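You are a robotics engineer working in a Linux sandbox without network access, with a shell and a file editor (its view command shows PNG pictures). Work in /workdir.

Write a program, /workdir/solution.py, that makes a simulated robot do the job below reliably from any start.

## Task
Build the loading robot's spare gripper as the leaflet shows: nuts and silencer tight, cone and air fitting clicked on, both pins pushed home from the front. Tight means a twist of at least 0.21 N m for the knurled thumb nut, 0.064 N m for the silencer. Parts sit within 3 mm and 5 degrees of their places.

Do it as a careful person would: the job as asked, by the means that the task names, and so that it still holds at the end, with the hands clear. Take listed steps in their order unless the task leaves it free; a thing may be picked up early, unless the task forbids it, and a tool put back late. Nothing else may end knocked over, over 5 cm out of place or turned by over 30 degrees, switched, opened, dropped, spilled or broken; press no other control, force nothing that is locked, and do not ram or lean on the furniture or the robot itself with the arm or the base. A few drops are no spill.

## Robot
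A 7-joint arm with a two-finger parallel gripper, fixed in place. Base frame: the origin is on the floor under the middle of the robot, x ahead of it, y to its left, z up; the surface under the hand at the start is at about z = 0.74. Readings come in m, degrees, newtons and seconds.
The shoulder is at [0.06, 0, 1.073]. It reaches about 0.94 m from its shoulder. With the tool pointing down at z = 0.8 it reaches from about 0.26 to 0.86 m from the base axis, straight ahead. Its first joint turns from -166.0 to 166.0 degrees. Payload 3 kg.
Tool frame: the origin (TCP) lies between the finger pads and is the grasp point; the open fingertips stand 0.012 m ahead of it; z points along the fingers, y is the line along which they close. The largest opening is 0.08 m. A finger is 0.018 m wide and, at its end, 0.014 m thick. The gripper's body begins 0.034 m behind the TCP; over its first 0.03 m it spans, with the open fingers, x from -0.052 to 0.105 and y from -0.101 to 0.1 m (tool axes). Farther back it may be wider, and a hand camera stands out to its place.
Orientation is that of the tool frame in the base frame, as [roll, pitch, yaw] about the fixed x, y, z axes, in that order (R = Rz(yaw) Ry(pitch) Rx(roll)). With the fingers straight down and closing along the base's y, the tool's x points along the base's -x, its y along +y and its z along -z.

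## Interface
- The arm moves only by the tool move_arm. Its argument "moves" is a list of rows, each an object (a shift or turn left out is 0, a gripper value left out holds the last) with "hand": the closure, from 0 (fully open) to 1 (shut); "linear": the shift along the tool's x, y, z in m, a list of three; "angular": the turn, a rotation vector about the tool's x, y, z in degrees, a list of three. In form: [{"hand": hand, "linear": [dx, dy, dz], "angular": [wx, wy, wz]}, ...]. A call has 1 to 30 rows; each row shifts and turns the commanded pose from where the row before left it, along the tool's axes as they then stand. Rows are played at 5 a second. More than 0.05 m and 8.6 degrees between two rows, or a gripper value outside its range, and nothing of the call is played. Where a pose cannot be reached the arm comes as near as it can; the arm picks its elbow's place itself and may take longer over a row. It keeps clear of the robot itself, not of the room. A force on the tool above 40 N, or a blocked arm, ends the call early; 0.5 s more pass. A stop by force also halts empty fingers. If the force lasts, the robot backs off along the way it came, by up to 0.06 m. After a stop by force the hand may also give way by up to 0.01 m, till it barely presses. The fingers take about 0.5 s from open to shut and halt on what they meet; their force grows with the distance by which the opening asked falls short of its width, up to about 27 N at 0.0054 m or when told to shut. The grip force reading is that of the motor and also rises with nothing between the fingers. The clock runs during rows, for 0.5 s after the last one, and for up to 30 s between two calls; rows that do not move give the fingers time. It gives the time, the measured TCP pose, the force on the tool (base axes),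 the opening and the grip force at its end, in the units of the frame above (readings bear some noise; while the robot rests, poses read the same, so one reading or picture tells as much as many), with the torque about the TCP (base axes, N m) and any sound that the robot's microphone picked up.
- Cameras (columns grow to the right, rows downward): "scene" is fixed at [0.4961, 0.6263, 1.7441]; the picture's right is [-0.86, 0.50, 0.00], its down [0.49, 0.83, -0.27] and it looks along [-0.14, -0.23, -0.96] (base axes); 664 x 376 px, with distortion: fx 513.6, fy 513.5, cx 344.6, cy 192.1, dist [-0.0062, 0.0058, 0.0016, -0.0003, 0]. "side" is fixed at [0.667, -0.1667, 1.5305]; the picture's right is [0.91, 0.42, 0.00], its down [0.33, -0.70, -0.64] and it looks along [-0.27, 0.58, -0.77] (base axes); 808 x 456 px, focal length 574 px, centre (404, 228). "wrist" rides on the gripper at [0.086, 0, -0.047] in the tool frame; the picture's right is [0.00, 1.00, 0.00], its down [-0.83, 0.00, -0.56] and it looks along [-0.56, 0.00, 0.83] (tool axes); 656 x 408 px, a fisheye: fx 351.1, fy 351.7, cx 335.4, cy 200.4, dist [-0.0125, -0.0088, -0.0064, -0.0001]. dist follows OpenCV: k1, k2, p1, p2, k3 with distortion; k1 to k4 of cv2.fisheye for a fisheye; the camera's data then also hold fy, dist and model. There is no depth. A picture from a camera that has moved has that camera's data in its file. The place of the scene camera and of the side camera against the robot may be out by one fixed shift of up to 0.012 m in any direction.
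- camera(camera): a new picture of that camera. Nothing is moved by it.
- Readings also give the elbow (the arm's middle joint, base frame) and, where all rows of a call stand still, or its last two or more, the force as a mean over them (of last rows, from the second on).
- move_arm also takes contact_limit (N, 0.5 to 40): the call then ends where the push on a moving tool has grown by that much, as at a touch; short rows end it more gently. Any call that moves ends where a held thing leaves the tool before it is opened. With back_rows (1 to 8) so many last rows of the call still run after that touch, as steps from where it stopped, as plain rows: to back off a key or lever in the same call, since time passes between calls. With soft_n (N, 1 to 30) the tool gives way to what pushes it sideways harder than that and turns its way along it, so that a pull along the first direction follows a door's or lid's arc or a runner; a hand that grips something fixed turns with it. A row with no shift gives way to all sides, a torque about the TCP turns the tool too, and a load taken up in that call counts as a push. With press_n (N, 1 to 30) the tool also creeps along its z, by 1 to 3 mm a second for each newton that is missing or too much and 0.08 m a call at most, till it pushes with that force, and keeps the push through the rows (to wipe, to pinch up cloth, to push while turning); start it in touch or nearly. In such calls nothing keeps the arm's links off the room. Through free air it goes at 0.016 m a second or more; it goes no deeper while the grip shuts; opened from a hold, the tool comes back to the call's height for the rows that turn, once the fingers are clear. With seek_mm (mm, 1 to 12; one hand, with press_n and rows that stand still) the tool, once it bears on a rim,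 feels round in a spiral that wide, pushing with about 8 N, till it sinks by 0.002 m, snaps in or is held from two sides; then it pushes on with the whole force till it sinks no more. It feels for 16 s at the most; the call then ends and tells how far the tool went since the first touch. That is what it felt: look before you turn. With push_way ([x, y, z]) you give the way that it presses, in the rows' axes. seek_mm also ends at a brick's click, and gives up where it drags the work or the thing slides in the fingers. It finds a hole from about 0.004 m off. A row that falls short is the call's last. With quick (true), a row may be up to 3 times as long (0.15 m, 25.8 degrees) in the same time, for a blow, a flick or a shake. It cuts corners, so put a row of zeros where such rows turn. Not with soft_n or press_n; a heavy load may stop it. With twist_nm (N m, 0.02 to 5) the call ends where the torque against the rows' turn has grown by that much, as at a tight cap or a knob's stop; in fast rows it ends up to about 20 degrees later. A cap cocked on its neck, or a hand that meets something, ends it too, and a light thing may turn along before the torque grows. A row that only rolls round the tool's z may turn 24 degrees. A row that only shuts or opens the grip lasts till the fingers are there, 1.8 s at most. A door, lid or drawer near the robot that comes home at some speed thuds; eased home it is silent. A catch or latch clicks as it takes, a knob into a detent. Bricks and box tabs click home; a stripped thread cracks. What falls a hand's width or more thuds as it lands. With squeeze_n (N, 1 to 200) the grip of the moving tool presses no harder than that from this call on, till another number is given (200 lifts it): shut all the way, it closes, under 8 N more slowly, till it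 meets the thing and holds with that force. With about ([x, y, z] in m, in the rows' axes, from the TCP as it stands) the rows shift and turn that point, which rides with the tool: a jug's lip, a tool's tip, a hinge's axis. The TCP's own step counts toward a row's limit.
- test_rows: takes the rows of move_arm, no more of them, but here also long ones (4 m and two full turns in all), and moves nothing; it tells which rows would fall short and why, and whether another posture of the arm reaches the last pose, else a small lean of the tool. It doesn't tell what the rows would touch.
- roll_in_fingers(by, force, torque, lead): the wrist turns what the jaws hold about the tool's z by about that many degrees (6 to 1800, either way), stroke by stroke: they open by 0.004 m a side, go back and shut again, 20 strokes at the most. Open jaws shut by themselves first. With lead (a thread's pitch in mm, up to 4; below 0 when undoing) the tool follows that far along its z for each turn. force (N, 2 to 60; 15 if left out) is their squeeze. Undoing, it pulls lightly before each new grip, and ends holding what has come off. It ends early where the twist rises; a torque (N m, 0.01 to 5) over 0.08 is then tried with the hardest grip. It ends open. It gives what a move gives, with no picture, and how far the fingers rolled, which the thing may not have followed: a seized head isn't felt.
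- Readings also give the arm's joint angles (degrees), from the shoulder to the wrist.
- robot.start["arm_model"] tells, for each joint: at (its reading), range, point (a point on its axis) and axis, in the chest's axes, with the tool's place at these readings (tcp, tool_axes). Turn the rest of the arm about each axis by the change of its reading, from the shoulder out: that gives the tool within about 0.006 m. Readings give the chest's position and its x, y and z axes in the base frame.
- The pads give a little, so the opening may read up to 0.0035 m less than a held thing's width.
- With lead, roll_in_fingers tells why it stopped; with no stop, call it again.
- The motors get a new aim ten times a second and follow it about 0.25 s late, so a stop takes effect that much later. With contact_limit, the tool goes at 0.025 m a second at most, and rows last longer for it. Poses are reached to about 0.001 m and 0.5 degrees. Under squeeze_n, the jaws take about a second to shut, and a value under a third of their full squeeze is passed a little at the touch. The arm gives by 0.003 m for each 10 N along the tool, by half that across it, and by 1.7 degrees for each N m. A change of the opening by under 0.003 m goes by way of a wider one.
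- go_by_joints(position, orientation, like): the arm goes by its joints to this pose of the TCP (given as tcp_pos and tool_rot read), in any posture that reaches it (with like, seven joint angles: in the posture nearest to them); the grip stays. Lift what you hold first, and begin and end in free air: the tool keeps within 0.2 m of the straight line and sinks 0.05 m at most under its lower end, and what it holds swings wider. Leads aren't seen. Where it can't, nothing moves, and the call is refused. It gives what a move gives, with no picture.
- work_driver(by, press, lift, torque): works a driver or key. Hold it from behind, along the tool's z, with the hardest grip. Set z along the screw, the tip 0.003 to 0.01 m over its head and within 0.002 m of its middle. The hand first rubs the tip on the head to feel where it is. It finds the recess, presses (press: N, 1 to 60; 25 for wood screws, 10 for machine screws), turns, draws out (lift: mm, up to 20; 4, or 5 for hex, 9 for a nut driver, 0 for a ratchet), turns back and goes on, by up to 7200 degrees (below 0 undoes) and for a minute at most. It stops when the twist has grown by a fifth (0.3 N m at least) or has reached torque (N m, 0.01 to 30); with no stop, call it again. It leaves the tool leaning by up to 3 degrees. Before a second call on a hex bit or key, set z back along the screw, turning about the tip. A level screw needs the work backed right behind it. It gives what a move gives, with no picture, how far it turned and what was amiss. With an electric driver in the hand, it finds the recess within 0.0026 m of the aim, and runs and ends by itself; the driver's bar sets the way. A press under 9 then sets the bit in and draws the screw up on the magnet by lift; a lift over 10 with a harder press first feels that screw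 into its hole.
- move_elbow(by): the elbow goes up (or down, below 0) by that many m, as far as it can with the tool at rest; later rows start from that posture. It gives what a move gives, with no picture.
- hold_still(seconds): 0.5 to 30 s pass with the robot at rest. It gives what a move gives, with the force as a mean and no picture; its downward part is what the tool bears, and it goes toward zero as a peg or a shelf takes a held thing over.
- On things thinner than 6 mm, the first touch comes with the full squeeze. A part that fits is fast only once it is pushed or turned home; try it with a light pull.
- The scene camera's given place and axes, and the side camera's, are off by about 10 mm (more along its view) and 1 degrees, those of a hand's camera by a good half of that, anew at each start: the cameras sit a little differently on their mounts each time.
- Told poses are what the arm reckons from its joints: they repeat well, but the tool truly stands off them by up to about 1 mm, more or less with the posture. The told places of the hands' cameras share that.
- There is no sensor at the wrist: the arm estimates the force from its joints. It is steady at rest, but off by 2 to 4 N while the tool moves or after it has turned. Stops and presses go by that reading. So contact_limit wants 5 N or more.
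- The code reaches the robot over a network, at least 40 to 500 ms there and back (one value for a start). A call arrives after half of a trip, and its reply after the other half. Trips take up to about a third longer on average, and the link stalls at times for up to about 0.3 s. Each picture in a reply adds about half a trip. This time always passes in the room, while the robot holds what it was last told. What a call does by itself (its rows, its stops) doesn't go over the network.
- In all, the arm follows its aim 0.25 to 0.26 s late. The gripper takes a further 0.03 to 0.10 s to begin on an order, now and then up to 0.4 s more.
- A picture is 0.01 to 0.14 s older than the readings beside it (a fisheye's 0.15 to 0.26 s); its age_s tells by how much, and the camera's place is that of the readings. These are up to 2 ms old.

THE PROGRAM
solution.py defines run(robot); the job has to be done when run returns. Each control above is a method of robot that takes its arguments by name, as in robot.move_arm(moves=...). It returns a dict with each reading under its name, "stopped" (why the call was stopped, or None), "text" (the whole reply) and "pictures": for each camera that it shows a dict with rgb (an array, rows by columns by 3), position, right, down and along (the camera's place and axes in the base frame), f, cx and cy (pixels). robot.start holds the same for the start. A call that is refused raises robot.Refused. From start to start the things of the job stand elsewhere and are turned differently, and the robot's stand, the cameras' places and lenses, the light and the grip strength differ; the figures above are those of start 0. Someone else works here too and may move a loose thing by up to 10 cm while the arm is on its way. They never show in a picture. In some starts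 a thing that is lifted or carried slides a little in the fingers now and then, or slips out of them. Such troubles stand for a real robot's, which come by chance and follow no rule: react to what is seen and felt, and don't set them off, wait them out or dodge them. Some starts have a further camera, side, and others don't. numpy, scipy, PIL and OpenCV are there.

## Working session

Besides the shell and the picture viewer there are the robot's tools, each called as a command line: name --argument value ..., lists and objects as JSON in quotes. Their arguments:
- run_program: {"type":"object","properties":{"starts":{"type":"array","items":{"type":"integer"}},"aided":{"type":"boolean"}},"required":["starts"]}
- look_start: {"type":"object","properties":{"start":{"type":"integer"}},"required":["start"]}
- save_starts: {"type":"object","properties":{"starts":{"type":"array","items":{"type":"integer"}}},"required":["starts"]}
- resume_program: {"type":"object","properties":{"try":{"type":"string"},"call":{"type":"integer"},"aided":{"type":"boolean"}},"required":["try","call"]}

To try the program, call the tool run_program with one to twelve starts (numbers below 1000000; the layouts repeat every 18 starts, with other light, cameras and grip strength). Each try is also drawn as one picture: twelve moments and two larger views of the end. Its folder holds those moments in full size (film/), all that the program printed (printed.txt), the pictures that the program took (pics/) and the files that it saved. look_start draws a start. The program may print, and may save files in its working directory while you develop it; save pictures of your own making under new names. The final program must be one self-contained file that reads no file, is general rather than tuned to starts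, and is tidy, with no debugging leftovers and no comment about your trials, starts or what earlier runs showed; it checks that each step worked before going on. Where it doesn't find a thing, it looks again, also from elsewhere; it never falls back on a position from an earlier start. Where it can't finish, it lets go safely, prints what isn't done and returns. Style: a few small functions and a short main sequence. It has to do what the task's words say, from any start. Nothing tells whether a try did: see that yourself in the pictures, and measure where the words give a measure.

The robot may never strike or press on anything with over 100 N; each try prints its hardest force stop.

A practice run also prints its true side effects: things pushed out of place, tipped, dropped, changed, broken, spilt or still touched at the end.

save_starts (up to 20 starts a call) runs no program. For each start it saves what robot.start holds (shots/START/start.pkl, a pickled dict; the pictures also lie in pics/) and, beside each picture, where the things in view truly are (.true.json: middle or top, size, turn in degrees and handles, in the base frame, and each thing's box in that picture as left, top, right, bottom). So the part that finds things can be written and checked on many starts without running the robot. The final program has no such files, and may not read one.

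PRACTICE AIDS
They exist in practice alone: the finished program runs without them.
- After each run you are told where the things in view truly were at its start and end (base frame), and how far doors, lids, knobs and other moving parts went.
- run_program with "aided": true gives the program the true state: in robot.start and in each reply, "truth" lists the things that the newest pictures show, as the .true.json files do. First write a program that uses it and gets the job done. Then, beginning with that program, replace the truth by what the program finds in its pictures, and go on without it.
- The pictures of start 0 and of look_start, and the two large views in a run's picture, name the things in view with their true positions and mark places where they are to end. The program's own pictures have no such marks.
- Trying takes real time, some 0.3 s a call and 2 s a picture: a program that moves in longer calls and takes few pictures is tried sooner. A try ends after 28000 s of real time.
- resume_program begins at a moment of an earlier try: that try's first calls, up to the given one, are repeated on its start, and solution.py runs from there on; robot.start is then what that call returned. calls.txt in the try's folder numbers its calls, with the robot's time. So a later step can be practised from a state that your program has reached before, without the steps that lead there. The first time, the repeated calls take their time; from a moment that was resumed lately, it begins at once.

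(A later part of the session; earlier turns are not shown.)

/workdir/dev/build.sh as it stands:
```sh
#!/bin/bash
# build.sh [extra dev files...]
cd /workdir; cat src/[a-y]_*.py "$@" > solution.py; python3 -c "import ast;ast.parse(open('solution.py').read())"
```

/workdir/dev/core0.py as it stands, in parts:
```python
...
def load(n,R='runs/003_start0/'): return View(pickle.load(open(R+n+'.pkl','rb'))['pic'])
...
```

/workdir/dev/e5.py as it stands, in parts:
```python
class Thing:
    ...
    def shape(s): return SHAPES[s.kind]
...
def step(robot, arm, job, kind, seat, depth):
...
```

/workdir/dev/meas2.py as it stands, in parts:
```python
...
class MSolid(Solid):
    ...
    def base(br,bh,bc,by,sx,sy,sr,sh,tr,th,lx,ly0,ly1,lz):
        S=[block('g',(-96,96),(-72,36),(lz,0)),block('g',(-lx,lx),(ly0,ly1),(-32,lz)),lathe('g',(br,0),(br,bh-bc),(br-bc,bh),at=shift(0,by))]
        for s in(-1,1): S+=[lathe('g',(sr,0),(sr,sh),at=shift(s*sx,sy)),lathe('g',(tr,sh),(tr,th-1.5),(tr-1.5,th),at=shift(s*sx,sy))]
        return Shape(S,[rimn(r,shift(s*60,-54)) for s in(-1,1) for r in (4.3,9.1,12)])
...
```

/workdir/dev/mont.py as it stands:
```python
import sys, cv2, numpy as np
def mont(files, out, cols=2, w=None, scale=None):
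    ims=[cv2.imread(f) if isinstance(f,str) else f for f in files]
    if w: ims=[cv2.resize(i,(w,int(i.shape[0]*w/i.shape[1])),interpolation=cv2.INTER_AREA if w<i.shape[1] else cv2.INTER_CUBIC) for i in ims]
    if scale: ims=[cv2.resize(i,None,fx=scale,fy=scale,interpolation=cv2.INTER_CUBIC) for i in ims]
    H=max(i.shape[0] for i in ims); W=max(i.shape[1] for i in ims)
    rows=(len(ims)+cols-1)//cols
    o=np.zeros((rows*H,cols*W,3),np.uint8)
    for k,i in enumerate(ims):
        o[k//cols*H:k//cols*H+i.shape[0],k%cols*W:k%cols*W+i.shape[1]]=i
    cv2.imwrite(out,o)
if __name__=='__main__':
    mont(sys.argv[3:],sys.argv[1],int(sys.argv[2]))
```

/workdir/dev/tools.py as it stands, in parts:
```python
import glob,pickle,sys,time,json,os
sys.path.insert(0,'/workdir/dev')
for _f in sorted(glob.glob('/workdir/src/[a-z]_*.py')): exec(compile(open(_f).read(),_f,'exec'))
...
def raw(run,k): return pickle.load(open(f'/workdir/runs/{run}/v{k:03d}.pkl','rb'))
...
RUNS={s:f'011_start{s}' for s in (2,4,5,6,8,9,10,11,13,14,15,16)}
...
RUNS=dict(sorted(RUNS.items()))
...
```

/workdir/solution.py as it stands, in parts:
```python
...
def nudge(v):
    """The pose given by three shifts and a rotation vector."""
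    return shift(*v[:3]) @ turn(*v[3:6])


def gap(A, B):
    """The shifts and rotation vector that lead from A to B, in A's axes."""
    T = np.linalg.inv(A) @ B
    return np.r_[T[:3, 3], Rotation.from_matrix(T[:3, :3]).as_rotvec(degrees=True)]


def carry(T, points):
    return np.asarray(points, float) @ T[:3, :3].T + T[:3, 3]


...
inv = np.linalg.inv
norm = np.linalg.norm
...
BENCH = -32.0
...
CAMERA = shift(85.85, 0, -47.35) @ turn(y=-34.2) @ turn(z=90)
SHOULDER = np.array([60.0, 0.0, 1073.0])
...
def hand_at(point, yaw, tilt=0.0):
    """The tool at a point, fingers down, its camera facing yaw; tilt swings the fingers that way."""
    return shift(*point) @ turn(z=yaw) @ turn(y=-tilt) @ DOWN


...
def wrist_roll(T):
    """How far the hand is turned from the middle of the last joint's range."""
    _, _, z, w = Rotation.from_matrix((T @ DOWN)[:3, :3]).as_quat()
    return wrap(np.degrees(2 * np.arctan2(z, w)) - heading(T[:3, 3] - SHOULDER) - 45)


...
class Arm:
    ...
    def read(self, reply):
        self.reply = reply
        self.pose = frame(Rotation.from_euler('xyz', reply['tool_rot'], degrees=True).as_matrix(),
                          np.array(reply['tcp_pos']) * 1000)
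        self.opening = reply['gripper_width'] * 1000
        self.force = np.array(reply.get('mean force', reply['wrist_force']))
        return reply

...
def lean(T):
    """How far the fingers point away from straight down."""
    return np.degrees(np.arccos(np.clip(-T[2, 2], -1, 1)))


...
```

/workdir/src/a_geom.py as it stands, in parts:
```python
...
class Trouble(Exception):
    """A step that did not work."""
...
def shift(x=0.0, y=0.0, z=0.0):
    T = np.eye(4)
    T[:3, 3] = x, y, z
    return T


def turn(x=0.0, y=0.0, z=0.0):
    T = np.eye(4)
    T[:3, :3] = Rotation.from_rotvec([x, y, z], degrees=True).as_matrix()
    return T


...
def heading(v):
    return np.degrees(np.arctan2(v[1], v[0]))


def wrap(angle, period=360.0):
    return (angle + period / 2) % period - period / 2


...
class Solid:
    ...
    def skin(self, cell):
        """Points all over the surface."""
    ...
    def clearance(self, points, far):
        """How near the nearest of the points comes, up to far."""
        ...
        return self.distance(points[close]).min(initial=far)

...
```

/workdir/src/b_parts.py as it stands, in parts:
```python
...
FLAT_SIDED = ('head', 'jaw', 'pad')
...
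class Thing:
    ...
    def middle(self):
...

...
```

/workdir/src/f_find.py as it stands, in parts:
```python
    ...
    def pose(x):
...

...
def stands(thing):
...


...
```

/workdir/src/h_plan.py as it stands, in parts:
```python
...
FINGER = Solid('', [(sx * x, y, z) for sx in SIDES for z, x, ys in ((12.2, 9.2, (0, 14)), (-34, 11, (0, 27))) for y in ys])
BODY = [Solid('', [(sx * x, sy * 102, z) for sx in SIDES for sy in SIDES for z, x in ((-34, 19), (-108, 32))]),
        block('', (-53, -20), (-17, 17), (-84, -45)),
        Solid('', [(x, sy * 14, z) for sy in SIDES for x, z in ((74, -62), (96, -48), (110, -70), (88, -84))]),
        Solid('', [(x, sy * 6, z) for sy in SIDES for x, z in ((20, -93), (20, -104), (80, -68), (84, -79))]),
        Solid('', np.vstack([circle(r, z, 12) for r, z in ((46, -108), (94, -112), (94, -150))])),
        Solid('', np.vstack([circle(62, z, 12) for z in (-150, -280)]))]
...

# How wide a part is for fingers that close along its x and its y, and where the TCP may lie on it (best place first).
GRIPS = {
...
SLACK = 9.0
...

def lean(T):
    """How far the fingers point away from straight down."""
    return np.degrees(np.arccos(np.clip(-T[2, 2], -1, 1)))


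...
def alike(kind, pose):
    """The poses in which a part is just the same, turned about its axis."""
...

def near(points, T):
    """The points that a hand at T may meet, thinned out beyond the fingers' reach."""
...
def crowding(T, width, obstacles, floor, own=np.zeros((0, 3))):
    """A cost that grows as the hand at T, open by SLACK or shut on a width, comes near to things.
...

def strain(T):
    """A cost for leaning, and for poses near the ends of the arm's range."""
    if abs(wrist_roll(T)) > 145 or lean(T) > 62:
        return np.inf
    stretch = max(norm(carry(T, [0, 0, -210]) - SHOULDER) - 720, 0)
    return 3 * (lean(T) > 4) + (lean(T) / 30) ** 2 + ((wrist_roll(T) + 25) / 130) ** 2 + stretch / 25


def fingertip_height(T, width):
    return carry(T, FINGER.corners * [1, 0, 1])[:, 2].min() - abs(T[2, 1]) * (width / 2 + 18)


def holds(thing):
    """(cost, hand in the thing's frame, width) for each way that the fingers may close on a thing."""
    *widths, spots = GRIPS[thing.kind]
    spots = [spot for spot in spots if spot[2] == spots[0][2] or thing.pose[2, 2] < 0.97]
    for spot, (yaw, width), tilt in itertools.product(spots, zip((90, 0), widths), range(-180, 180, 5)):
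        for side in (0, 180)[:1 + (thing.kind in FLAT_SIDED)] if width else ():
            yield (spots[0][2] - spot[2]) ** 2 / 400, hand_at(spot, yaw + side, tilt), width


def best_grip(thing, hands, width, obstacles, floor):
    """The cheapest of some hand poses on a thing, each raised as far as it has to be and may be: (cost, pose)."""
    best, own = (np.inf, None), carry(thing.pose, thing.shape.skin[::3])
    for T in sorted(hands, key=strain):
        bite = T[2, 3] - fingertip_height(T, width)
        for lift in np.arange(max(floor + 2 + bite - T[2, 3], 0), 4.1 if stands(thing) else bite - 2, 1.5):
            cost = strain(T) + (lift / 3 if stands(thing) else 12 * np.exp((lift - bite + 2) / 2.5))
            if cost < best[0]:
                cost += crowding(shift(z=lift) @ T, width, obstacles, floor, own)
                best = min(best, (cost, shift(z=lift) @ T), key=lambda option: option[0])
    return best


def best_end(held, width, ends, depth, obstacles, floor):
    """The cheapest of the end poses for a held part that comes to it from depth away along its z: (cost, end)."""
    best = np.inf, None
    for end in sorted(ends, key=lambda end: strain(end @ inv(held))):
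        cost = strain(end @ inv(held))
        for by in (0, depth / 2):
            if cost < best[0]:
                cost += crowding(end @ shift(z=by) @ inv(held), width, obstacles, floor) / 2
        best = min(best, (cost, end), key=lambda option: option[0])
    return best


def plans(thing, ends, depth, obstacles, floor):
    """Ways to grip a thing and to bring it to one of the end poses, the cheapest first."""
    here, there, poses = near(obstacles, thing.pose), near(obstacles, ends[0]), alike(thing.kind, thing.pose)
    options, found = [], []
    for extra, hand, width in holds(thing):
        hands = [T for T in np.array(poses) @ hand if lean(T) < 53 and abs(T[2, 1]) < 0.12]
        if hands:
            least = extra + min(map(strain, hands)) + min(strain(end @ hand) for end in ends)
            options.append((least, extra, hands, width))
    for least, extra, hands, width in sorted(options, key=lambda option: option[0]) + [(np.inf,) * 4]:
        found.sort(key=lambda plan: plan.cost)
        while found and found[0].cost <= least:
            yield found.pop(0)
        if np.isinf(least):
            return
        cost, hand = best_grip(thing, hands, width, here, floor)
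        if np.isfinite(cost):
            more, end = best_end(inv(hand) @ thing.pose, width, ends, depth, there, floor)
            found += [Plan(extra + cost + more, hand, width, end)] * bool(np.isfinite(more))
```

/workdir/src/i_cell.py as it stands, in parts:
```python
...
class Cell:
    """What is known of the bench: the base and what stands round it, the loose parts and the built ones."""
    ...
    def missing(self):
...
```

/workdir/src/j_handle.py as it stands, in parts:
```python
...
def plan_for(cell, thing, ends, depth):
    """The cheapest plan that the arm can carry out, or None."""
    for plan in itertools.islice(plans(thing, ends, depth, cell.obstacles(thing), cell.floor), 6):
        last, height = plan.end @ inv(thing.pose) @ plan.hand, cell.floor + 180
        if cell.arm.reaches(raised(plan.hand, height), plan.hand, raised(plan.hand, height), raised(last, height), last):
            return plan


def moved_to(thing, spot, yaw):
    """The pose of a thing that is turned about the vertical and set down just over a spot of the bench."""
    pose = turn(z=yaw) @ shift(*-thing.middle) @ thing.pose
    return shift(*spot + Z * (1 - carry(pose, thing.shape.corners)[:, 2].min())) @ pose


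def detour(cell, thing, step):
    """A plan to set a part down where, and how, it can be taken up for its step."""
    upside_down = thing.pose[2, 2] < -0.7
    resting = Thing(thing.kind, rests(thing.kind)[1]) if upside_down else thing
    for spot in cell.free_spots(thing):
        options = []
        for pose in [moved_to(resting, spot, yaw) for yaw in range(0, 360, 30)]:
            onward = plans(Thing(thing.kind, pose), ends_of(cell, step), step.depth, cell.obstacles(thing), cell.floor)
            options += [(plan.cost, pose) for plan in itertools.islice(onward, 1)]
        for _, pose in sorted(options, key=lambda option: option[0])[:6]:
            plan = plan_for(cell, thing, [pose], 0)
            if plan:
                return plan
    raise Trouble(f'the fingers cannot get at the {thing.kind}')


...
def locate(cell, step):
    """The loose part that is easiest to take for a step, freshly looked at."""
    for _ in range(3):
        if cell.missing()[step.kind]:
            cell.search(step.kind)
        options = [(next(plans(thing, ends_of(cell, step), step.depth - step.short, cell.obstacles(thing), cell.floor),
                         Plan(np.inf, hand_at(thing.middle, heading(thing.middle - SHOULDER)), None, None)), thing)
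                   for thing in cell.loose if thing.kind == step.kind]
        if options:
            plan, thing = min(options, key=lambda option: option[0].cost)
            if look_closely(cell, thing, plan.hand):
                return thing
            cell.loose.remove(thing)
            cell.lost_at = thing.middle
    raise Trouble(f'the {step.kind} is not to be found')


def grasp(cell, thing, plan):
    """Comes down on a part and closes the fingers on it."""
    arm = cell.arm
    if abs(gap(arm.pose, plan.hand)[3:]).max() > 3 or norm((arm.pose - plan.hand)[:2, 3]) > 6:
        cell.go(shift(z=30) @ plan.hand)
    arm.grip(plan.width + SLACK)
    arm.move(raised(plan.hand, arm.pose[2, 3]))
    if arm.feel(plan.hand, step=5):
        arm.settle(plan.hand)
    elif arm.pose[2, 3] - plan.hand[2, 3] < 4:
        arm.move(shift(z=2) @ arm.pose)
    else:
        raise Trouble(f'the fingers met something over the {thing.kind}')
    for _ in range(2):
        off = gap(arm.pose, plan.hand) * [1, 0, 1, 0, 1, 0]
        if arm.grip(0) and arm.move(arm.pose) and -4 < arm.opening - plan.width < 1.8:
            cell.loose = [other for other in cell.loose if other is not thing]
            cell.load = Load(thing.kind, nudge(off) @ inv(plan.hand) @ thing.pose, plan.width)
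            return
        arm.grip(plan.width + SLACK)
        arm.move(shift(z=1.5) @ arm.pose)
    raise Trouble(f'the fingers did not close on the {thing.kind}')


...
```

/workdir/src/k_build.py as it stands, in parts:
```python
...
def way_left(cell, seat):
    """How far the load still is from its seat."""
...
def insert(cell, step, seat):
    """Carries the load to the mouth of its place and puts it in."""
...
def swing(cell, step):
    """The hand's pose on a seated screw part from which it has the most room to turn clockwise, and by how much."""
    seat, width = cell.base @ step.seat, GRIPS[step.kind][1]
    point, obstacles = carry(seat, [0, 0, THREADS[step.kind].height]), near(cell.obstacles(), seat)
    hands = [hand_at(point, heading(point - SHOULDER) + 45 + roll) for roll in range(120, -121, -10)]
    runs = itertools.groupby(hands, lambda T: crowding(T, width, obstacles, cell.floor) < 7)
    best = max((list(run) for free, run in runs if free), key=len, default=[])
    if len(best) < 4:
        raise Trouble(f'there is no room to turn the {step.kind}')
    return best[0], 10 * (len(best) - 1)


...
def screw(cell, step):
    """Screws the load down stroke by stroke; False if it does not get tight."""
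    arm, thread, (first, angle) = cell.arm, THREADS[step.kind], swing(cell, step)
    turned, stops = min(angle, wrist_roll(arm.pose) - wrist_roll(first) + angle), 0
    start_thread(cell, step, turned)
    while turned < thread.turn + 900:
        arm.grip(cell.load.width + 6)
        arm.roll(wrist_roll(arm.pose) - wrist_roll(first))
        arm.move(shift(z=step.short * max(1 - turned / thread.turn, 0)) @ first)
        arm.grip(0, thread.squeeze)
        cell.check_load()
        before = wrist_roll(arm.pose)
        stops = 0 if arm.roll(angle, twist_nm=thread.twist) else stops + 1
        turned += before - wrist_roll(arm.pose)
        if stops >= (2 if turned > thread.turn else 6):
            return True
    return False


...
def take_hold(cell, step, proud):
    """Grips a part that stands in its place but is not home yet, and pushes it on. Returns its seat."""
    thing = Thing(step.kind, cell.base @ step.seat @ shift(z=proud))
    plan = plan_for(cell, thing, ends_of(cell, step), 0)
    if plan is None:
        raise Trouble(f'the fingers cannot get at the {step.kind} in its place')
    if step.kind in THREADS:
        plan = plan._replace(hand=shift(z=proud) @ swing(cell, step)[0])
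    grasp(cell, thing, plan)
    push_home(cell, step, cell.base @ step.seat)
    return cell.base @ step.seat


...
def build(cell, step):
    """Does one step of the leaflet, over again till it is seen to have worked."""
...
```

```bash
cd /workdir; export OMP_NUM_THREADS=1; cat > dev/trace.py <<'E'


# ======== dev tracing (not part of the final program)
import pickle as _pk, time as _tm, traceback as _tb
_K = {'seal collar': 'collar', 'cylinder barrel': 'barrel', 'piston': 'piston', 'return spring': 'spring', 'gripper head': 'head', 'rod bush': 'bush',
      'gripper jaw': 'jaw', 'lock pin': 'pin', 'jaw pad': 'pad', 'drive cone': 'cone', 'knurled thumb nut': 'nut', 'air fitting': 'fitting'}
np.set_printoptions(suppress=True, precision=1, linewidth=200)
class _Rec:
    def __init__(s, r):
        s.r = r; s.start = r.start; s.Refused = r.Refused; s.k = RESUME[1] if RESUME else 0; s.last = r.start; s.truth = r.start.get('truth'); s.log = open('log.txt', 'w'); s.tr = open('trace.txt', 'w'); s.pic = 0; s.states = {}
    def __getattr__(s, name):
        def f(**kw):
            o = getattr(s.r, name)(**kw); s.k += 1
            if 'tcp_pos' in o: s.last = o
            if name == 'camera': s.truth = o.get('truth'); s.pic = s.k
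            lines = [l for l in o['text'].split('\n') if not l.startswith(('chest', 'elbow', 'joints allow', 'truth'))]
            s.log.write(f"#{s.k} {name} n={len(kw.get('moves', []))} { {k: v for k, v in kw.items() if k != 'moves'} } " + ' | '.join(lines)[:900] + '\n'); s.log.flush()
            if name != 'camera' and ('leant' in o['text'] or 'passed its limit' in o['text'] or 'blocked' in o['text'] or 'left the tool' in o['text'] or 'heard' in o['text'] or 'seek_mm' in kw or 'short: row' in o['text'] or 'fell short' in o['text']):
                _say('    !', [l[:150] for l in lines if not l.startswith(('t:', 'tcp', 'tool', 'wrist', 'grip', 'joint', 'mean', 'stops so', 'hardest'))])
            return o
        return f
def _say(*a): print(f'#{_R.k} {_R.last.get("t", 0):.0f}s', *a, file=_R.tr, flush=True)
def _true(thing):
    L = [t for t in _R.truth or [] if _K.get(t['name']) == thing.kind]
    if not L: return ''
    t = min(L, key=lambda t: norm(np.array(t['centre']) * 1000 - thing.middle))
    return f"err {(thing.middle - np.array(t['centre']) * 1000) @ _C.base[:3, :3]} tilt {t.get('tilt')}"
def _keep(tag, **kw):
    c = _C
    _R.states[_R.k, tag] = dict(base=c.base, mount=c.arm.mount, mat=c.arm.mat, opening=c.arm.opening, pic=_R.pic, pose=c.arm.pose, load=c.load and (c.load.kind, c.load.held, c.load.width), truth=_R.truth,
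        **{n: [(t.kind, t.pose) for t in getattr(c, n)] for n in ('built', 'loose', 'fixtures')}, **kw)
    _pk.dump(_R.states, open('states.pkl', 'wb'))
_seen = []
def _wrap(name, before=None, after=None, owner=None):
    g = getattr(owner, name) if owner else globals()[name]
    def f(*a, **k):
        ctx = before(*a, **k) if before else None
        t0 = _tm.process_time(); r = g(*a, **k)
        if after: after(r, ctx, *a, **k)
        return r
    setattr(owner, name, f) if owner else globals().__setitem__(name, f)
def _setc(c, *a):
    global _C; _C = c
def _loc(t): return f'{t.kind}{carry(inv(_C.base), t.middle).round().astype(int).tolist()}' + ('' if t.pose[2, 2] > .97 else f'z{t.pose[2, 2]:.1f}') + f' {t.score:.2f}'
_wrap('refined', after=lambda r, c, *a, **k: _seen.append(r))
_wrap('__init__', _setc, lambda r, c, cell, arm: _say('base', gap(np.eye(4), cell.base), 'mount', gap(np.eye(4), arm.mount)), Cell)
_wrap('take_stock', lambda c, *a: len(c.loose), lambda r, n, c, *a: _say('  stock', [_loc(t) for t in c.loose[n:] if n or t.pose[2, 2] < .97 or t.score < .55], 'missing', dict(c.missing())), Cell)
_wrap('build', lambda c, s: (_say(s.kind.upper(), 'cpu', round(_tm.process_time())), _keep('build')))
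_wrap('plan_for', None, lambda p, _, c, t, e, d: _say('  plan', _loc(t), p and f'c{p.cost:.1f} lean {lean(p.hand):.0f}/{lean(p.end @ inv(t.pose) @ p.hand):.0f} roll {wrist_roll(p.hand):.0f}/{wrist_roll(p.end @ inv(t.pose) @ p.hand):.0f} w{p.width} at {(inv(t.pose) @ p.hand)[:3, 3]}'))
_wrap('look_closely', lambda c, t, h: t.pose, lambda r, p, c, t, h: (_say('  look', r, [round(float(s.score), 2) for s in _seen[-2:]], 'moved', gap(p, t.pose), _true(t)), _keep('look', before=(t.kind, p), after=t.pose)))
_wrap('grasp', None, lambda r, _, c, t, p: _say('  grasp w', round(c.arm.opening, 1), 'off', gap(p.hand, c.arm.pose), 'F', c.arm.force, 'g', _R.last['grip_force']))
_wrap('regard', lambda c: (_seen.clear(), c.load.held)[1], lambda r, h, c: (_say('  regard', gap(np.eye(4), c.load.held @ inv(h)), round(float(_seen[0].score), 2), round(float(max(s.score for s in _seen)), 2), _true(Thing(c.load.kind, c.arm.pose @ c.load.held))), _keep('regard', before=h)))
_wrap('way_left', None, lambda r, _, c, seat: _lefts.append(round(float(r), 1)) if not _lefts or abs(_lefts[-1] - r) > .15 else 0)
_lefts = []
_wrap('push_home', lambda *a: _lefts.clear(), lambda r, _, c, s, seat: _say('  push', r, _lefts, 'at', (inv(seat) @ c.arm.pose @ c.load.held)[:3, 3], 'F', c.arm.force))
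_wrap('start_thread', None, lambda r, _, c, s, a: _say('  thread caught', round(a), 'left', round(way_left(c, c.base @ s.seat), 1)))
_rolls = []
_wrap('roll', lambda a, *x, **k: wrist_roll(a.pose), lambda r, w, a, *x, **k: k and _rolls.append(f'{w - wrist_roll(a.pose):.0f}{"" if r else "!"}'), Arm)
_wrap('fasten', lambda *a: _rolls.clear(), lambda r, _, c, s, seat: _say('  fasten', r, ' '.join(_rolls), 'left', round(way_left(c, seat), 1) if c.load else None, 'F', c.arm.force))
_wrap('inspect', lambda *a: _seen.clear(), lambda r, _, c, s: (_say('  inspect', r if r is None else round(r, 1), [(round(float((inv(c.base @ s.seat) @ t.pose)[2, 3]), 1), round(float(t.score), 2)) for t in _seen[:1] + sorted(_seen[1:], key=lambda t: -t.score)[:2]], _true(Thing(s.kind, c.base @ s.seat))), _keep('inspect', step=STEPS.index(s) if 0 else [i for i, q in enumerate(STEPS) if q is s][0])))
_wrap('set_down', lambda c, p: _say('  set down at', carry(inv(c.base), p[:3, 3])))
_print = print
def print(*a, **k):
    if 'file' not in k: _say('>>', *a)
    _print(*a, **k)
_run = run
def run(robot):
    global _R, STEPS; _R = _Rec(robot)
    if RESUME:
        st = _pk.loads(RESUME[0])
        def init(c, arm):
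            _setc(c); c.arm, c.base, arm.mount, arm.mat = arm, st['base'], st['mount'], st['mat']; c.floor = c.base[2, 3] + BENCH; c.load = None; c.lost_at = c.base[:3, 3]
            for n in ('built', 'loose', 'fixtures'): setattr(c, n, [Thing(*t) for t in st[n]])
        Cell.__init__ = init; STEPS = STEPS[len(st['built']) - 1:][:RESUME[2]]
    try: _run(_R)
    except Exception: _tb.print_exc(); _say(_tb.format_exc())
E
cat > dev/mk.sh <<'E'
#!/bin/bash
# mk.sh [run call nsteps] : traced dev build
cd /workdir; python3 - "$@" <<'P'
import sys,pickle
a=sys.argv[1:]
if a:
    st=pickle.load(open(f'runs/{a[0]}/states.pkl','rb'))[int(a[1]),'build']; st.pop('truth')
    open('/tmp/resume.py','w').write(f'\nRESUME = ({pickle.dumps(st)!r}, {a[1]}, {a[2]})\n')
else: open('/tmp/resume.py','w').write('\nRESUME = None\n')
P
dev/build.sh /tmp/resume.py dev/trace.py
E
chmod +x dev/mk.sh; dev/mk.sh; python3 -m pyflakes solution.py 2>/dev/null | head; wc -l solution.py
cat > dev/fake.py <<'E'
"""kinematic stand-in for the robot: catches plain errors; pictures are stale"""
import sys; sys.path.insert(0,'/workdir/dev')
exec(open('/workdir/dev/tools.py').read())
s=int(sys.argv[1]); b,L=pickle.load(open(f'/tmp/found{s}.pkl','rb')); pic=raw(RUNS[s],5)['pic']
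class Fake:
    class Refused(Exception): pass
    def __init__(f): f.T=hand_at(carry(b,[0,-100,250]),0); f.w=80; f.start=f.rep(); f.n=0; f.t=0
    def rep(f,**k): return dict(tool_rot=Rotation.from_matrix(f.T[:3,:3]).as_euler('xyz',degrees=True),tcp_pos=f.T[:3,3]/1000,gripper_width=f.w/1000,wrist_force=[0,0,0],text='heard: snap',**k)
    def move_arm(f,moves,**k):
        assert 1<=len(moves)<=30; f.n+=1; f.t+=.9+.2*len(moves)
        for r in moves:
            l,a=np.array(r.get('linear',[0,0,0]))*1000,np.array(r.get('angular',[0,0,0]))
            assert norm(l)<=50 and (norm(a)<=8.6 or norm(a[:2])+norm(l)==0 and abs(a[2])<=24),(l,a)
            f.T=f.T@nudge(np.r_[l,a]); assert abs(wrist_roll(f.T))<160
            if 'hand' in r: f.w=80*(1-r['hand']) if r['hand']<1 else f.w-9
        return f.rep(stopped='twist' if 'twist_nm' in k else None)
    def test_rows(f,moves): assert len(moves)<=30,len(moves); return dict(text='ok')
    def camera(f,camera):
        C=f.T@CAMERA; return dict(pictures=dict(wrist=dict(pic,position=C[:3,3]/1000,right=C[:3,0],down=C[:3,1],along=C[:3,2])))
def init(c,arm):
    c.arm,c.base=arm,b; c.floor=b[2,3]+BENCH; c.load=None; c.lost_at=b[:3,3]; c.built=[Thing('base',b)]; c.fixtures=[Thing(k,T) for k,T,_ in L[:3]]; c.loose=[Thing(k,T) for k,T,_ in L[3:]]
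Cell.__init__=init
refined=lambda v,t,*a:Thing(t.kind,t.pose,0.8); closer=lambda v,t,b:t
def start_thread(*a): pass
Cell.check_load=lambda c:None
_sd=set_down
def set_down(c,p):
    print('  set down',c.load.kind,carry(inv(b),p[:3,3]).round(),(inv(b)@p)[:3,2].round(1),'lean',lean(c.arm.pose).round(),'cpu',round(time.process_time())); _sd(c,p)
_pf=plan_for
def plan_for(c,t,e,d):
    p=_pf(c,t,e,d)
    if p and not stands(t) and t.kind!='pin' or p and p.cost>17: print('  plan',t.kind,f'c{p.cost:.1f} lean {lean(p.hand):.0f}/{lean(p.end @ inv(t.pose) @ p.hand):.0f} at {(inv(t.pose) @ p.hand)[:3, 3].round()}')
    return p
r=Fake(); run(r); print(s,'calls',r.n,'t',round(r.t),'cpu',round(time.process_time()))
E
(for s in 0 4 6 9; do python3 dev/fake.py $s; done > /tmp/o1.txt 2>&1 &) ; for s in 12 13 14 16; do python3 dev/fake.py $s; done > /tmp/o2.txt 2>&1; sleep 15; cat /tmp/o1.txt /tmp/o2.txt
```

```text
1482 solution.py
  plan jaw c9.6 lean 2/2 at [-9. -0. 44.]
  set down jaw [317. -47. -23.] [ 1.  -0.1 -0.1] lean 2.0 cpu 11
  plan jaw c20.0 lean 33/60 at [-12.  -0.  57.]
The gripper is built.
0 calls 357 t 726 cpu 22
  plan pin c18.4 lean 15/35 at [-5. -9. 66.]
The gripper is built.
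4 calls 345 t 712 cpu 23
Trying again: the fingers cannot get at the fitting.
The gripper is built.
6 calls 343 t 691 cpu 63
Trying again: the fingers cannot get at the fitting.
The gripper is built.
9 calls 342 t 692 cpu 54
Trying again: the fingers cannot get at the jaw.
The gripper is built.
12 calls 331 t 678 cpu 196
  plan silencer c29.7 lean 49/50 at [-2. -8. 23.]
The gripper is built.
13 calls 354 t 719 cpu 19
Trying again: the fingers cannot get at the pin.
The gripper is built.
14 calls 330 t 668 cpu 82
Trying again: the fingers cannot get at the silencer.
The gripper is built.
16 calls 344 t 696 cpu 47
```

```bash
cd /workdir; export OMP_NUM_THREADS=1; cat > /tmp/t21.py <<'E'
exec(open('dev/tools.py').read())
for s,k in ((6,'fitting'),(9,'fitting'),(12,'jaw'),(14,'pin'),(16,'silencer'),(4,'pin')):
    b,L=pickle.load(open(f'/tmp/found{s}.pkl','rb')); floor=b[2,3]+BENCH
    L=[Thing(kk,T) for kk,T,_ in L]; C=[t for t in L if t.kind==k]
    if k=='pin': t=max(C,key=lambda t:abs(wrap(heading((inv(b)@t.pose)[:3,2])+90))+abs(t.middle[2]-b[2,3]+16)*3)
    else: t=min(C,key=lambda t:abs(t.pose[2,2])-0.01*t.middle[2])
    i=[j for j,st in enumerate(STEPS) if st.kind==k][-1]; done=[st.kind for st in STEPS[:i]]
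    others=[x for x in L if x is not t and x.kind not in done]+[Thing('base',b)]+[Thing(st.kind,b@st.seat) for st in STEPS[:i]]
    print(s,k,t.pose[2,:3],carry(inv(b),t.middle))
    for extra,hand,width in holds(t):
        for P in alike(k,t.pose):
            T=P@hand
            if lean(T)<6 and abs(T[2,1])<.12:
                bite=T[2,3]-fingertip_height(T,width); l0=max(floor+2+bite-T[2,3],0); out=[]
                for lift in np.arange(l0,bite-2,1.5)[:3]:
                    H=shift(z=lift)@T; w={}
                    for o in others:
                        p=carry(inv(H)@o.pose,o.shape.skin); ou=abs(p[:,1])-width/2
                        f=FINGER.clearance(np.c_[p[:,0],ou-np.clip(ou,0,SLACK/2),p[:,2]],15); bd=[round(x.clearance(p,25),1) for x in BODY]
                        if f<3: w['f'+o.kind]=round(float(f),1)
                        if min(bd)<5: w[f'b{np.argmin(bd)}'+o.kind]=float(min(bd))
                    out.append((round(float(bite-lift),1),w))
                if lean(T)<3: print('  ',hand[:3,3],width,'roll',round(wrist_roll(T)),out)
E
python3 /tmp/t21.py
```

```text
6 fitting [0.64 0.77 0.01] [331.95  60.99 -20.25]
   [ 0.  0. 24.] 15.8 roll 32 [(9.8, {'fstand': -8.5, 'fsilencer': -10.1, 'b0silencer': 2.8}), (8.3, {'fstand': -8.0, 'fsilencer': -10.0, 'b0silencer': 4.3}), (6.8, {'fstand': -7.8, 'fsilencer': -9.6})]
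   [ 0.  0. 24.] 15.8 roll -148 [(9.8, {'fstand': -8.5, 'fsilencer': -10.1, 'b0silencer': 2.8}), (8.3, {'fstand': -8.0, 'fsilencer': -10.0, 'b0silencer': 4.3}), (6.8, {'fstand': -7.8, 'fsilencer': -9.6})]
   [ 0.  0. 27.] 15.8 roll 32 [(9.8, {'fstand': -8.5, 'fsilencer': -9.9, 'b0silencer': 2.7}), (8.3, {'fstand': -8.1, 'fsilencer': -9.5, 'b0silencer': 4.2}), (6.8, {'fstand': -8.0, 'fsilencer': -9.3})]
   [ 0.  0. 27.] 15.8 roll -148 [(9.8, {'fstand': -8.5, 'fsilencer': -9.9, 'b0silencer': 2.7}), (8.3, {'fstand': -8.1, 'fsilencer': -9.5, 'b0silencer': 4.2}), (6.8, {'fstand': -8.0, 'fsilencer': -9.3})]
   [ 0.  0. 18.] 15.8 roll 31 [(9.8, {'fstand': -8.6, 'fsilencer': -9.7, 'b0silencer': 2.8}), (8.3, {'fstand': -8.5, 'fsilencer': -9.6, 'b0silencer': 4.3}), (6.8, {'fstand': -8.2, 'fsilencer': -9.5})]
   [ 0.  0. 18.] 15.8 roll -149 [(9.8, {'fstand': -8.6, 'fsilencer': -9.7, 'b0silencer': 2.8}), (8.3, {'fstand': -8.5, 'fsilencer': -9.6, 'b0silencer': 4.3}), (6.8, {'fstand': -8.2, 'fsilencer': -9.5})]
   [0. 0. 9.] 15.8 roll 30 [(9.7, {'fstand': -3.8, 'fsilencer': -2.0, 'b0silencer': 2.9}), (8.2, {'fstand': -3.7, 'fsilencer': -1.9, 'b0silencer': 4.4}), (6.7, {'fstand': -3.7, 'fsilencer': -1.9})]
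   [0. 0. 9.] 15.8 roll -150 [(9.7, {'fstand': -3.8, 'fsilencer': -2.0, 'b0silencer': 2.9}), (8.2, {'fstand': -3.7, 'fsilencer': -1.9, 'b0silencer': 4.4}), (6.7, {'fstand': -3.7, 'fsilencer': -1.9})]
9 fitting [0.64 0.77 0.  ] [291.05 115.85 -23.47]
   [ 0.  0. 24.] 15.8 roll 153 [(6.6, {'b2jaw': -1.3}), (5.1, {'b2jaw': -1.3}), (3.6, {'b2jaw': -1.1})]
   [ 0.  0. 24.] 15.8 roll -27 [(6.6, {'b1jaw': 2.0}), (5.1, {'b1jaw': 2.0}), (3.6, {'b1jaw': 2.0})]
   [ 0.  0. 27.] 15.8 roll 153 [(6.6, {'b2jaw': 0.4}), (5.1, {'b2jaw': 0.2}), (3.6, {'b2jaw': 0.2})]
   [ 0.  0. 27.] 15.8 roll -27 [(6.6, {'b1jaw': -1.0}), (5.1, {'b1jaw': -1.0}), (3.6, {'b1jaw': -0.9})]
   [ 0.  0. 18.] 15.8 roll 154 [(6.5, {'fstand': -0.1, 'b2jaw': -3.8}), (5.0, {'fstand': -0.1, 'b2jaw': -3.9}), (3.5, {'fstand': 1.4, 'b2jaw': -4.5})]
   [ 0.  0. 18.] 15.8 roll -26 [(6.5, {'fstand': -0.1}), (5.0, {'fstand': -0.1}), (3.5, {'fstand': 1.4})]
   [0. 0. 9.] 15.8 roll 154 [(6.5, {'fstand': -2.0, 'b2jaw': -8.6}), (5.0, {'fstand': -0.5, 'b2jaw': -8.4}), (3.5, {'fstand': 1.0, 'b2jaw': -8.0})]
   [0. 0. 9.] 15.8 roll -26 [(6.5, {'fstand': -2.0}), (5.0, {'fstand': -0.5}), (3.5, {'fstand': 1.0})]
12 jaw [0. 1. 0.] [ 84.55  78.54 -15.48]
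   [ 0.  0. 74.] 8 roll -143 [(12.3, {'b0leaflet': -18.1, 'b0base': -5.9, 'b0barrel': 0.6, 'b4piston': -2.6, 'b0head': -25.6, 'b0nut': -10.2, 'b4bush': -9.2, 'b4cone': -8.9}), (10.8, {'b0leaflet': -17.8, 'b0base': -5.9, 'b0barrel': 0.9, 'b4piston': -2.5, 'b0head': -26.0, 'b0nut': -10.2, 'b4bush': -9.0, 'b4cone': -8.9}), (9.3, {'b0leaflet': -17.4, 'b0base': -5.9, 'b0barrel': 1.1, 'b4piston': -2.6, 'b0head': -25.8, 'b0nut': -10.3, 'b4bush': -7.5, 'b4cone': -8.9})]
   [ 0.  0. 74.] 8 roll -143 [(12.3, {'b0leaflet': -18.1, 'b0base': -5.9, 'b0barrel': 0.6, 'b4piston': -2.6, 'b0head': -25.6, 'b0nut': -10.2, 'b4bush': -9.2, 'b4cone': -8.9}), (10.8, {'b0leaflet': -17.8, 'b0base': -5.9, 'b0barrel': 0.9, 'b4piston': -2.5, 'b0head': -26.0, 'b0nut': -10.2, 'b4bush': -9.0, 'b4cone': -8.9}), (9.3, {'b0leaflet': -17.4, 'b0base': -5.9, 'b0barrel': 1.1, 'b4piston': -2.6, 'b0head': -25.8, 'b0nut': -10.3, 'b4bush': -7.5, 'b4cone': -8.9})]
   [ 0.  0. 74.] 8 roll 37 [(12.3, {'b0leaflet': -18.1, 'b0base': -5.9, 'b0barrel': 0.6, 'b4piston': -2.6, 'b0head': -25.6, 'b0nut': -10.2, 'b4bush': -9.2, 'b4cone': -8.9}), (10.8, {'b0leaflet': -17.8, 'b0base': -5.9, 'b0barrel': 0.9, 'b4piston': -2.5, 'b0head': -26.0, 'b0nut': -10.2, 'b4bush': -9.0, 'b4cone': -8.9}), (9.3, {'b0leaflet': -17.4, 'b0base': -5.9, 'b0barrel': 1.1, 'b4piston': -2.6, 'b0head': -25.8, 'b0nut': -10.3, 'b4bush': -7.5, 'b4cone': -8.9})]
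   [ 0.  0. 74.] 8 roll 37 [(12.3, {'b0leaflet': -18.1, 'b0base': -5.9, 'b0barrel': 0.6, 'b4piston': -2.6, 'b0head': -25.6, 'b0nut': -10.2, 'b4bush': -9.2, 'b4cone': -8.9}), (10.8, {'b0leaflet': -17.8, 'b0base': -5.9, 'b0barrel': 0.9, 'b4piston': -2.5, 'b0head': -26.0, 'b0nut': -10.2, 'b4bush': -9.0, 'b4cone': -8.9}), (9.3, {'b0leaflet': -17.4, 'b0base': -5.9, 'b0barrel': 1.1, 'b4piston': -2.6, 'b0head': -25.8, 'b0nut': -10.3, 'b4bush': -7.5, 'b4cone': -8.9})]
   [ 0.  0. 58.] 8 roll -142 [(12.3, {'b0leaflet': -16.4, 'b0base': -21.3, 'b0head': -24.9, 'b0nut': -11.6, 'b4bush': 2.1, 'b4cone': 2.5}), (10.8, {'b0leaflet': -16.4, 'b0base': -21.1, 'b0head': -24.6, 'b0nut': -13.1, 'b4bush': 2.1, 'b4cone': 2.4}), (9.3, {'b0leaflet': -16.4, 'b0base': -20.8, 'b0head': -24.5, 'b0nut': -14.6, 'b4bush': 2.1, 'b4cone': 2.4})]
   [ 0.  0. 58.] 8 roll -142 [(12.3, {'b0leaflet': -16.4, 'b0base': -21.3, 'b0head': -24.9, 'b0nut': -11.6, 'b4bush': 2.1, 'b4cone': 2.5}), (10.8, {'b0leaflet': -16.4, 'b0base': -21.1, 'b0head': -24.6, 'b0nut': -13.1, 'b4bush': 2.1, 'b4cone': 2.4}), (9.3, {'b0leaflet': -16.4, 'b0base': -20.8, 'b0head': -24.5, 'b0nut': -14.6, 'b4bush': 2.1, 'b4cone': 2.4})]
   [ 0.  0. 58.] 8 roll 38 [(12.3, {'b0leaflet': -16.4, 'b0base': -21.3, 'b0head': -24.9, 'b0nut': -11.6, 'b4bush': 2.1, 'b4cone': 2.5}), (10.8, {'b0leaflet': -16.4, 'b0base': -21.1, 'b0head': -24.6, 'b0nut': -13.1, 'b4bush': 2.1, 'b4cone': 2.4}), (9.3, {'b0leaflet': -16.4, 'b0base': -20.8, 'b0head': -24.5, 'b0nut': -14.6, 'b4bush': 2.1, 'b4cone': 2.4})]
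   [ 0.  0. 58.] 8 roll 38 [(12.3, {'b0leaflet': -16.4, 'b0base': -21.3, 'b0head': -24.9, 'b0nut': -11.6, 'b4bush': 2.1, 'b4cone': 2.5}), (10.8, {'b0leaflet': -16.4, 'b0base': -21.1, 'b0head': -24.6, 'b0nut': -13.1, 'b4bush': 2.1, 'b4cone': 2.4}), (9.3, {'b0leaflet': -16.4, 'b0base': -20.8, 'b0head': -24.5, 'b0nut': -14.6, 'b4bush': 2.1, 'b4cone': 2.4})]
   [ 0.  0. 44.] 8 roll -140 [(12.3, {'b0leaflet': -17.1, 'b0base': -26.5, 'b0head': -25.3, 'b0nut': -11.6}), (10.8, {'b0leaflet': -17.1, 'b0base': -26.6, 'b0head': -25.0, 'b0nut': -13.1}), (9.3, {'b0leaflet': -17.1, 'b0base': -26.4, 'b0head': -24.9, 'b0nut': -14.6})]
   [ 0.  0. 44.] 8 roll -140 [(12.3, {'b0leaflet': -17.1, 'b0base': -26.5, 'b0head': -25.3, 'b0nut': -11.6}), (10.8, {'b0leaflet': -17.1, 'b0base': -26.6, 'b0head': -25.0, 'b0nut': -13.1}), (9.3, {'b0leaflet': -17.1, 'b0base': -26.4, 'b0head': -24.9, 'b0nut': -14.6})]
   [ 0.  0. 44.] 8 roll 40 [(12.3, {'b0leaflet': -17.1, 'b0base': -26.5, 'b0head': -25.3, 'b0nut': -11.6}), (10.8, {'b0leaflet': -17.1, 'b0base': -26.6, 'b0head': -25.0, 'b0nut': -13.1}), (9.3, {'b0leaflet': -17.1, 'b0base': -26.4, 'b0head': -24.9, 'b0nut': -14.6})]
   [ 0.  0. 44.] 8 roll 40 [(12.3, {'b0leaflet': -17.1, 'b0base': -26.5, 'b0head': -25.3, 'b0nut': -11.6}), (10.8, {'b0leaflet': -17.1, 'b0base': -26.6, 'b0head': -25.0, 'b0nut': -13.1}), (9.3, {'b0leaflet': -17.1, 'b0base': -26.4, 'b0head': -24.9, 'b0nut': -14.6})]
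14 pin [-0.47 -0.88 -0.02] [ 164.54 -170.07  -24.3 ]
   [ 0.  0. 66.] 15 roll 73 [(5.0, {'frack': -5.8}), (3.5, {'frack': -4.3})]
   [ 0.  0. 66.] 15 roll -107 [(5.0, {'frack': -5.8}), (3.5, {'frack': -4.3})]
   [ 0.  0. 71.] 15 roll 74 [(4.9, {'frack': -5.8}), (3.4, {'frack': -4.3})]
   [ 0.  0. 71.] 15 roll -106 [(4.9, {'frack': -5.8}), (3.4, {'frack': -4.3})]
   [ 0.  0. 60.] 15 roll 72 [(5.1, {'frack': -5.8}), (3.6, {'frack': -4.3}), (2.1, {'frack': -3.1})]
   [ 0.  0. 60.] 15 roll -108 [(5.1, {'frack': -5.8}), (3.6, {'frack': -4.3}), (2.1, {'frack': -3.1})]
16 silencer [-0.29 -0.95 -0.12] [330.12  20.43 -23.79]
   [ 0.  0. 24.] 17 roll -116 [(5.7, {'fstand': -1.8}), (4.2, {'fstand': -0.3}), (2.7, {'fstand': 1.2})]
   [ 0.  0. 24.] 17 roll -116 [(5.7, {'fstand': -1.7}), (4.2, {'fstand': -0.5}), (2.7, {'fstand': 1.0})]
   [ 0.  0. 24.] 17 roll 64 [(5.7, {'fstand': -1.7}), (4.2, {'fstand': -0.5}), (2.7, {'fstand': 1.0})]
   [ 0.  0. 24.] 17 roll 64 [(5.7, {'fstand': -1.8}), (4.2, {'fstand': -0.3}), (2.7, {'fstand': 1.2})]
   [ 0.  0. 22.] 17 roll -116 [(5.9, {'fstand': -1.7}), (4.4, {'fstand': -0.2}), (2.9, {'fstand': 1.2})]
   [ 0.  0. 22.] 17 roll -116 [(5.9, {'fstand': -1.8}), (4.4, {'fstand': -0.3}), (2.9, {'fstand': 1.2})]
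   [ 0.  0. 22.] 17 roll 64 [(5.9, {'fstand': -1.8}), (4.4, {'fstand': -0.3}), (2.9, {'fstand': 1.2})]
   [ 0.  0. 22.] 17 roll 64 [(5.9, {'fstand': -1.7}), (4.4, {'fstand': -0.2}), (2.9, {'fstand': 1.2})]
   [ 0.  0. 15.] 17 roll -115 [(6.8, {'fstand': -1.7}), (5.3, {'fstand': -0.2}), (3.8, {'fstand': 1.3})]
   [ 0.  0. 15.] 17 roll -115 [(6.8, {'fstand': -1.8}), (5.3, {'fstand': -0.3}), (3.8, {'fstand': 1.2})]
   [ 0.  0. 15.] 17 roll 65 [(6.8, {'fstand': -1.8}), (5.3, {'fstand': -0.3}), (3.8, {'fstand': 1.2})]
   [ 0.  0. 15.] 17 roll 65 [(6.8, {'fstand': -1.7}), (5.3, {'fstand': -0.2}), (3.8, {'fstand': 1.3})]
4 pin [-0.47 -0.88 -0.01] [ 241.96 -122.15  -16.28]
   [ 0.  0. 66.] 15 roll -65 [(12.3, {'frack': -7.1}), (10.8, {'frack': -5.7}), (9.3, {'frack': -4.2})]
   [ 0.  0. 66.] 15 roll 115 [(12.3, {'frack': -7.1}), (10.8, {'frack': -5.7}), (9.3, {'frack': -4.2})]
   [ 0.  0. 71.] 15 roll -66 [(12.3, {'frack': -5.4}), (10.8, {'frack': -5.3}), (9.3, {'frack': -4.2})]
   [ 0.  0. 71.] 15 roll 114 [(12.3, {'frack': -5.4}), (10.8, {'frack': -5.3}), (9.3, {'frack': -4.2})]
   [ 0.  0. 60.] 15 roll -65 [(12.3, {'frack': -6.6}), (10.8, {'frack': -5.6}), (9.3, {'frack': -4.1})]
   [ 0.  0. 60.] 15 roll 115 [(12.3, {'frack': -6.6}), (10.8, {'frack': -5.6}), (9.3, {'frack': -4.1})]
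```

```bash
cd /workdir; export OMP_NUM_THREADS=1; python3 - <<'E'
s=open('src/h_plan.py').read()
a=s.index("# How wide a part"); b=s.index("def lean(T)")
s=s[:a]+'''# For each part: its width for fingers that close along its x and along its y, and the heights on it at which the
# TCP may lie. A part that stands upright is taken at the first of them.
GRIPS = {
    'fitting': [(None, 15.8, (24, 27, 20, 16, 12, 8, 5, 3))],
    'silencer': [(None, 17, (24, 22, 18, 14, 10, 6))],
    'collar': [(None, 50.6, (14, 4))],
    'barrel': [(None, 46.8, (46, 30))],
    'piston': [(None, 11.8, (99, 70, 45))],
    'spring': [(None, 20.4, (30, 24, 16))],
    'head': [(None, 44, (33,))],
    'nut': [(None, 28.6, (20, 14))],
    'bush': [(None, 24.6, (34, 29, 22))],
    'cone': [(None, 24, (14, 9))],
    'jaw': [(8, 31.6, (74, 60, 46, 33)), (11.8, 23, (10,))],
    'pin': [(None, 15, (66, 71, 60, 54)), (None, 5.8, (36, 28, 20))],
    'pad': [(16.8, 40.8, (27, 17))],
}
SLACK = 9.0

Plan = namedtuple('Plan', 'cost hand held width end')


'''+s[b:]
a=s.index("def strain(T)"); b=s.index("def fingertip_height")
s=s[:a]+'''def leaning(T):
    return 3 * (lean(T) > 4) + (lean(T) / 30) ** 2 if lean(T) < 62 else np.inf


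def strain(T):
    """A cost for leaning, and for poses near the ends of the arm's range."""
    stretch = max(norm(carry(T, [0, 0, -210]) - SHOULDER) - 720, 0)
    return leaning(T) + ((wrist_roll(T) + 25) / 130) ** 2 + stretch / 25 if abs(wrist_roll(T)) < 145 else np.inf


'''+s[b:]
a=s.index("def holds(thing)"); b=s.index("def best_end")
s=s[:a]+'''def holds(thing):
    """The ways for the fingers to close on a thing, as (cost, hand in the thing's frame, skew, width).

    With a skew, the fingers come askew to a flat side and turn the thing to suit them.
    """
    flat, first = thing.kind in FLAT_SIDED, GRIPS[thing.kind][0][2][0]
    skews = (0, -15, 15) if flat and not stands(thing) else (0,)
    for *widths, heights in GRIPS[thing.kind]:
        heights = [z for z in heights if z == first or thing.pose[2, 2] < 0.97]
        for z, yaw, tilt, skew in itertools.product(heights, range(0, 360 if flat else 1, 90), range(-180, 180, 5), skews):
            hand, width = hand_at((27 * (thing.kind == 'head'), 0, z), yaw, tilt), widths[yaw % 180 == 0]
            if width and not (skew and tilt % 15):
                yield abs(z - first) / 8 + abs(skew) / 2, hand, skew, width


def best_grip(thing, hands, skew, width, obstacles, floor):
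    """The cheapest of some hand poses on a thing, each raised as far as need be: (cost, pose, the same unskewed)."""
    best, own = (np.inf, None, None), carry(thing.pose, thing.shape.skin[::3])
    for T in sorted(hands, key=strain):
        askew = shift(*T[:3, 3]) @ turn(*skew * np.cross(T[:3, 1], Z)) @ shift(*-T[:3, 3]) @ T
        bite = T[2, 3] - fingertip_height(T, width)
        for lift in np.arange(max(floor + 2 + bite - T[2, 3], 0), 4.1 if stands(thing) else bite - 2.2, 1.0):
            cost = strain(askew) + (lift / 3 if stands(thing) else 12 * np.exp((lift - bite + 2) / 2.5))
            hand = askew @ inv(T) @ shift(z=lift) @ T
            if cost < best[0]:
                cost += crowding(hand, width, obstacles, floor, own)
                best = min(best, (cost, hand, shift(z=lift) @ T), key=lambda option: option[0])
    return best


'''+s[b:]
a=s.index("def plans(thing")
s=s[:a]+'''def plans(thing, ends, depth, obstacles, floor):
    """Ways to grip a thing and to bring it to one of the end poses, the cheapest first."""
    here, there, poses = near(obstacles, thing.pose), near(obstacles, ends[0]), np.array(alike(thing.kind, thing.pose))
    options, found = [], []
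    for extra, hand, skew, width in holds(thing):
        hands = [T for T in poses @ hand if T[2, 2] < -0.6 and abs(T[2, 1]) < 0.12]
        if hands:
            last = min(np.array(ends) @ inv(thing.pose) @ hands[0], key=lambda T: T[2, 2])
            options.append((extra + leaning(hands[0]) + leaning(last), extra, hands, skew, width))
    for least, extra, hands, skew, width in sorted(options, key=lambda option: option[0]) + [(np.inf,) * 5]:
        found.sort(key=lambda plan: plan.cost)
        while found and found[0].cost <= least + 2:
            yield found.pop(0)
        if np.isinf(least):
            return
        cost, hand, square = best_grip(thing, hands, skew, width, here, floor)
        if np.isfinite(cost):
            held = inv(square) @ thing.pose
            more, end = best_end(held, width, ends, depth, there, floor)
            found += [Plan(extra + cost + more, hand, held, width, end)] * bool(np.isfinite(more))
'''
open('src/h_plan.py','w').write(s)

s=open('src/j_handle.py').read()
s=s.replace("last, height = plan.end @ inv(thing.pose) @ plan.hand,","last, height = plan.end @ inv(plan.held),")
a=s.index("        for _, pose in sorted(options"); b=s.index("    raise Trouble(f'the fingers cannot get at the {thing.kind}')")
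s=s[:a]+'''        least = min([cost for cost, _ in options], default=0)
        plan = options and plan_for(cell, thing, [pose for cost, pose in options if cost < least + 2], 0)
        if plan:
            return plan
'''+s[b:]
s=s.replace("hand_at(thing.middle, heading(thing.middle - SHOULDER)), None, None))","hand_at(thing.middle, heading(thing.middle - SHOULDER)), None, None, None))")
s=s.replace("nudge(off) @ inv(plan.hand) @ thing.pose","nudge(off) @ plan.held")
open('src/j_handle.py','w').write(s)
s=open('src/k_build.py').read()
s=s.replace("GRIPS[step.kind][1]","GRIPS[step.kind][0][1]")
s=s.replace("""        plan = plan._replace(hand=shift(z=proud) @ swing(cell, step)[0])
""","""        hand = shift(z=proud) @ swing(cell, step)[0]
        plan = plan._replace(hand=hand, held=inv(hand) @ thing.pose)
""")
open('src/k_build.py','w').write(s)
for f in ('dev/trace.py','dev/fake.py'):
    s=open(f).read().replace("p.end @ inv(t.pose) @ p.hand","p.end @ inv(p.held)").replace("(inv(t.pose) @ p.hand)[:3, 3]","inv(p.held)[:3, 3]")
    open(f,'w').write(s)
E
(for s in 0 4 6 9; do python3 dev/fake.py $s; done > /tmp/o1.txt 2>&1 &) ; for s in 12 13 14 16; do python3 dev/fake.py $s; done > /tmp/o2.txt 2>&1; sleep 15; cat /tmp/o1.txt /tmp/o2.txt
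```

```text
  plan jaw c10.7 lean 2/2 at [-9. -0. 46.]
  set down jaw [357. -93. -23.] [ 0.1  1.  -0.1] lean 2.0 cpu 15
  plan jaw c21.5 lean 38/55 at [-12.  -0.  45.]
The gripper is built.
0 calls 357 t 724 cpu 39
  plan pin c18.4 lean 15/35 at [-5. -9. 66.]
The gripper is built.
4 calls 345 t 712 cpu 43
Trying again: the fingers cannot get at the fitting.
The gripper is built.
6 calls 343 t 692 cpu 92
  plan fitting c10.1 lean 0/0 at [ 4.  4. 20.]
  set down fitting [ 366. -155.  -23.] [0.5 0.9 0. ] lean 0.0 cpu 15
  plan fitting c17.8 lean 45/45 at [ 6.  7. 27.]
The gripper is built.
9 calls 357 t 719 cpu 41
  plan jaw c31.5 lean 35/35 at [ 0.  3. 10.]
  set down jaw [  38. -150.  -15.] [-0.9 -0.5  0. ] lean 35.0 cpu 125
  plan jaw c14.4 lean 40/50 at [ 0.  3. 74.]
The gripper is built.
12 calls 359 t 749 cpu 145
  plan silencer c29.7 lean 49/50 at [-2. -8. 23.]
  plan pin c17.1 lean 21/47 at [-4. -8. 71.]
The gripper is built.
13 calls 354 t 719 cpu 27
  plan pin c21.5 lean 26/26 at [-4. -8. 20.]
  set down pin [  41. -155.  -22.] [ 0.9 -0.4 -0. ] lean 26.0 cpu 57
The gripper is built.
14 calls 357 t 726 cpu 64
  plan silencer c12.3 lean 3/3 at [-2. -7.  5.]
  set down silencer [346. -37. -20.] [ 0.7 -0.7 -0.1] lean 3.0 cpu 9
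  plan silencer c23.1 lean 47/50 at [-3. -9. 23.]
The gripper is built.
16 calls 369 t 754 cpu 51
```

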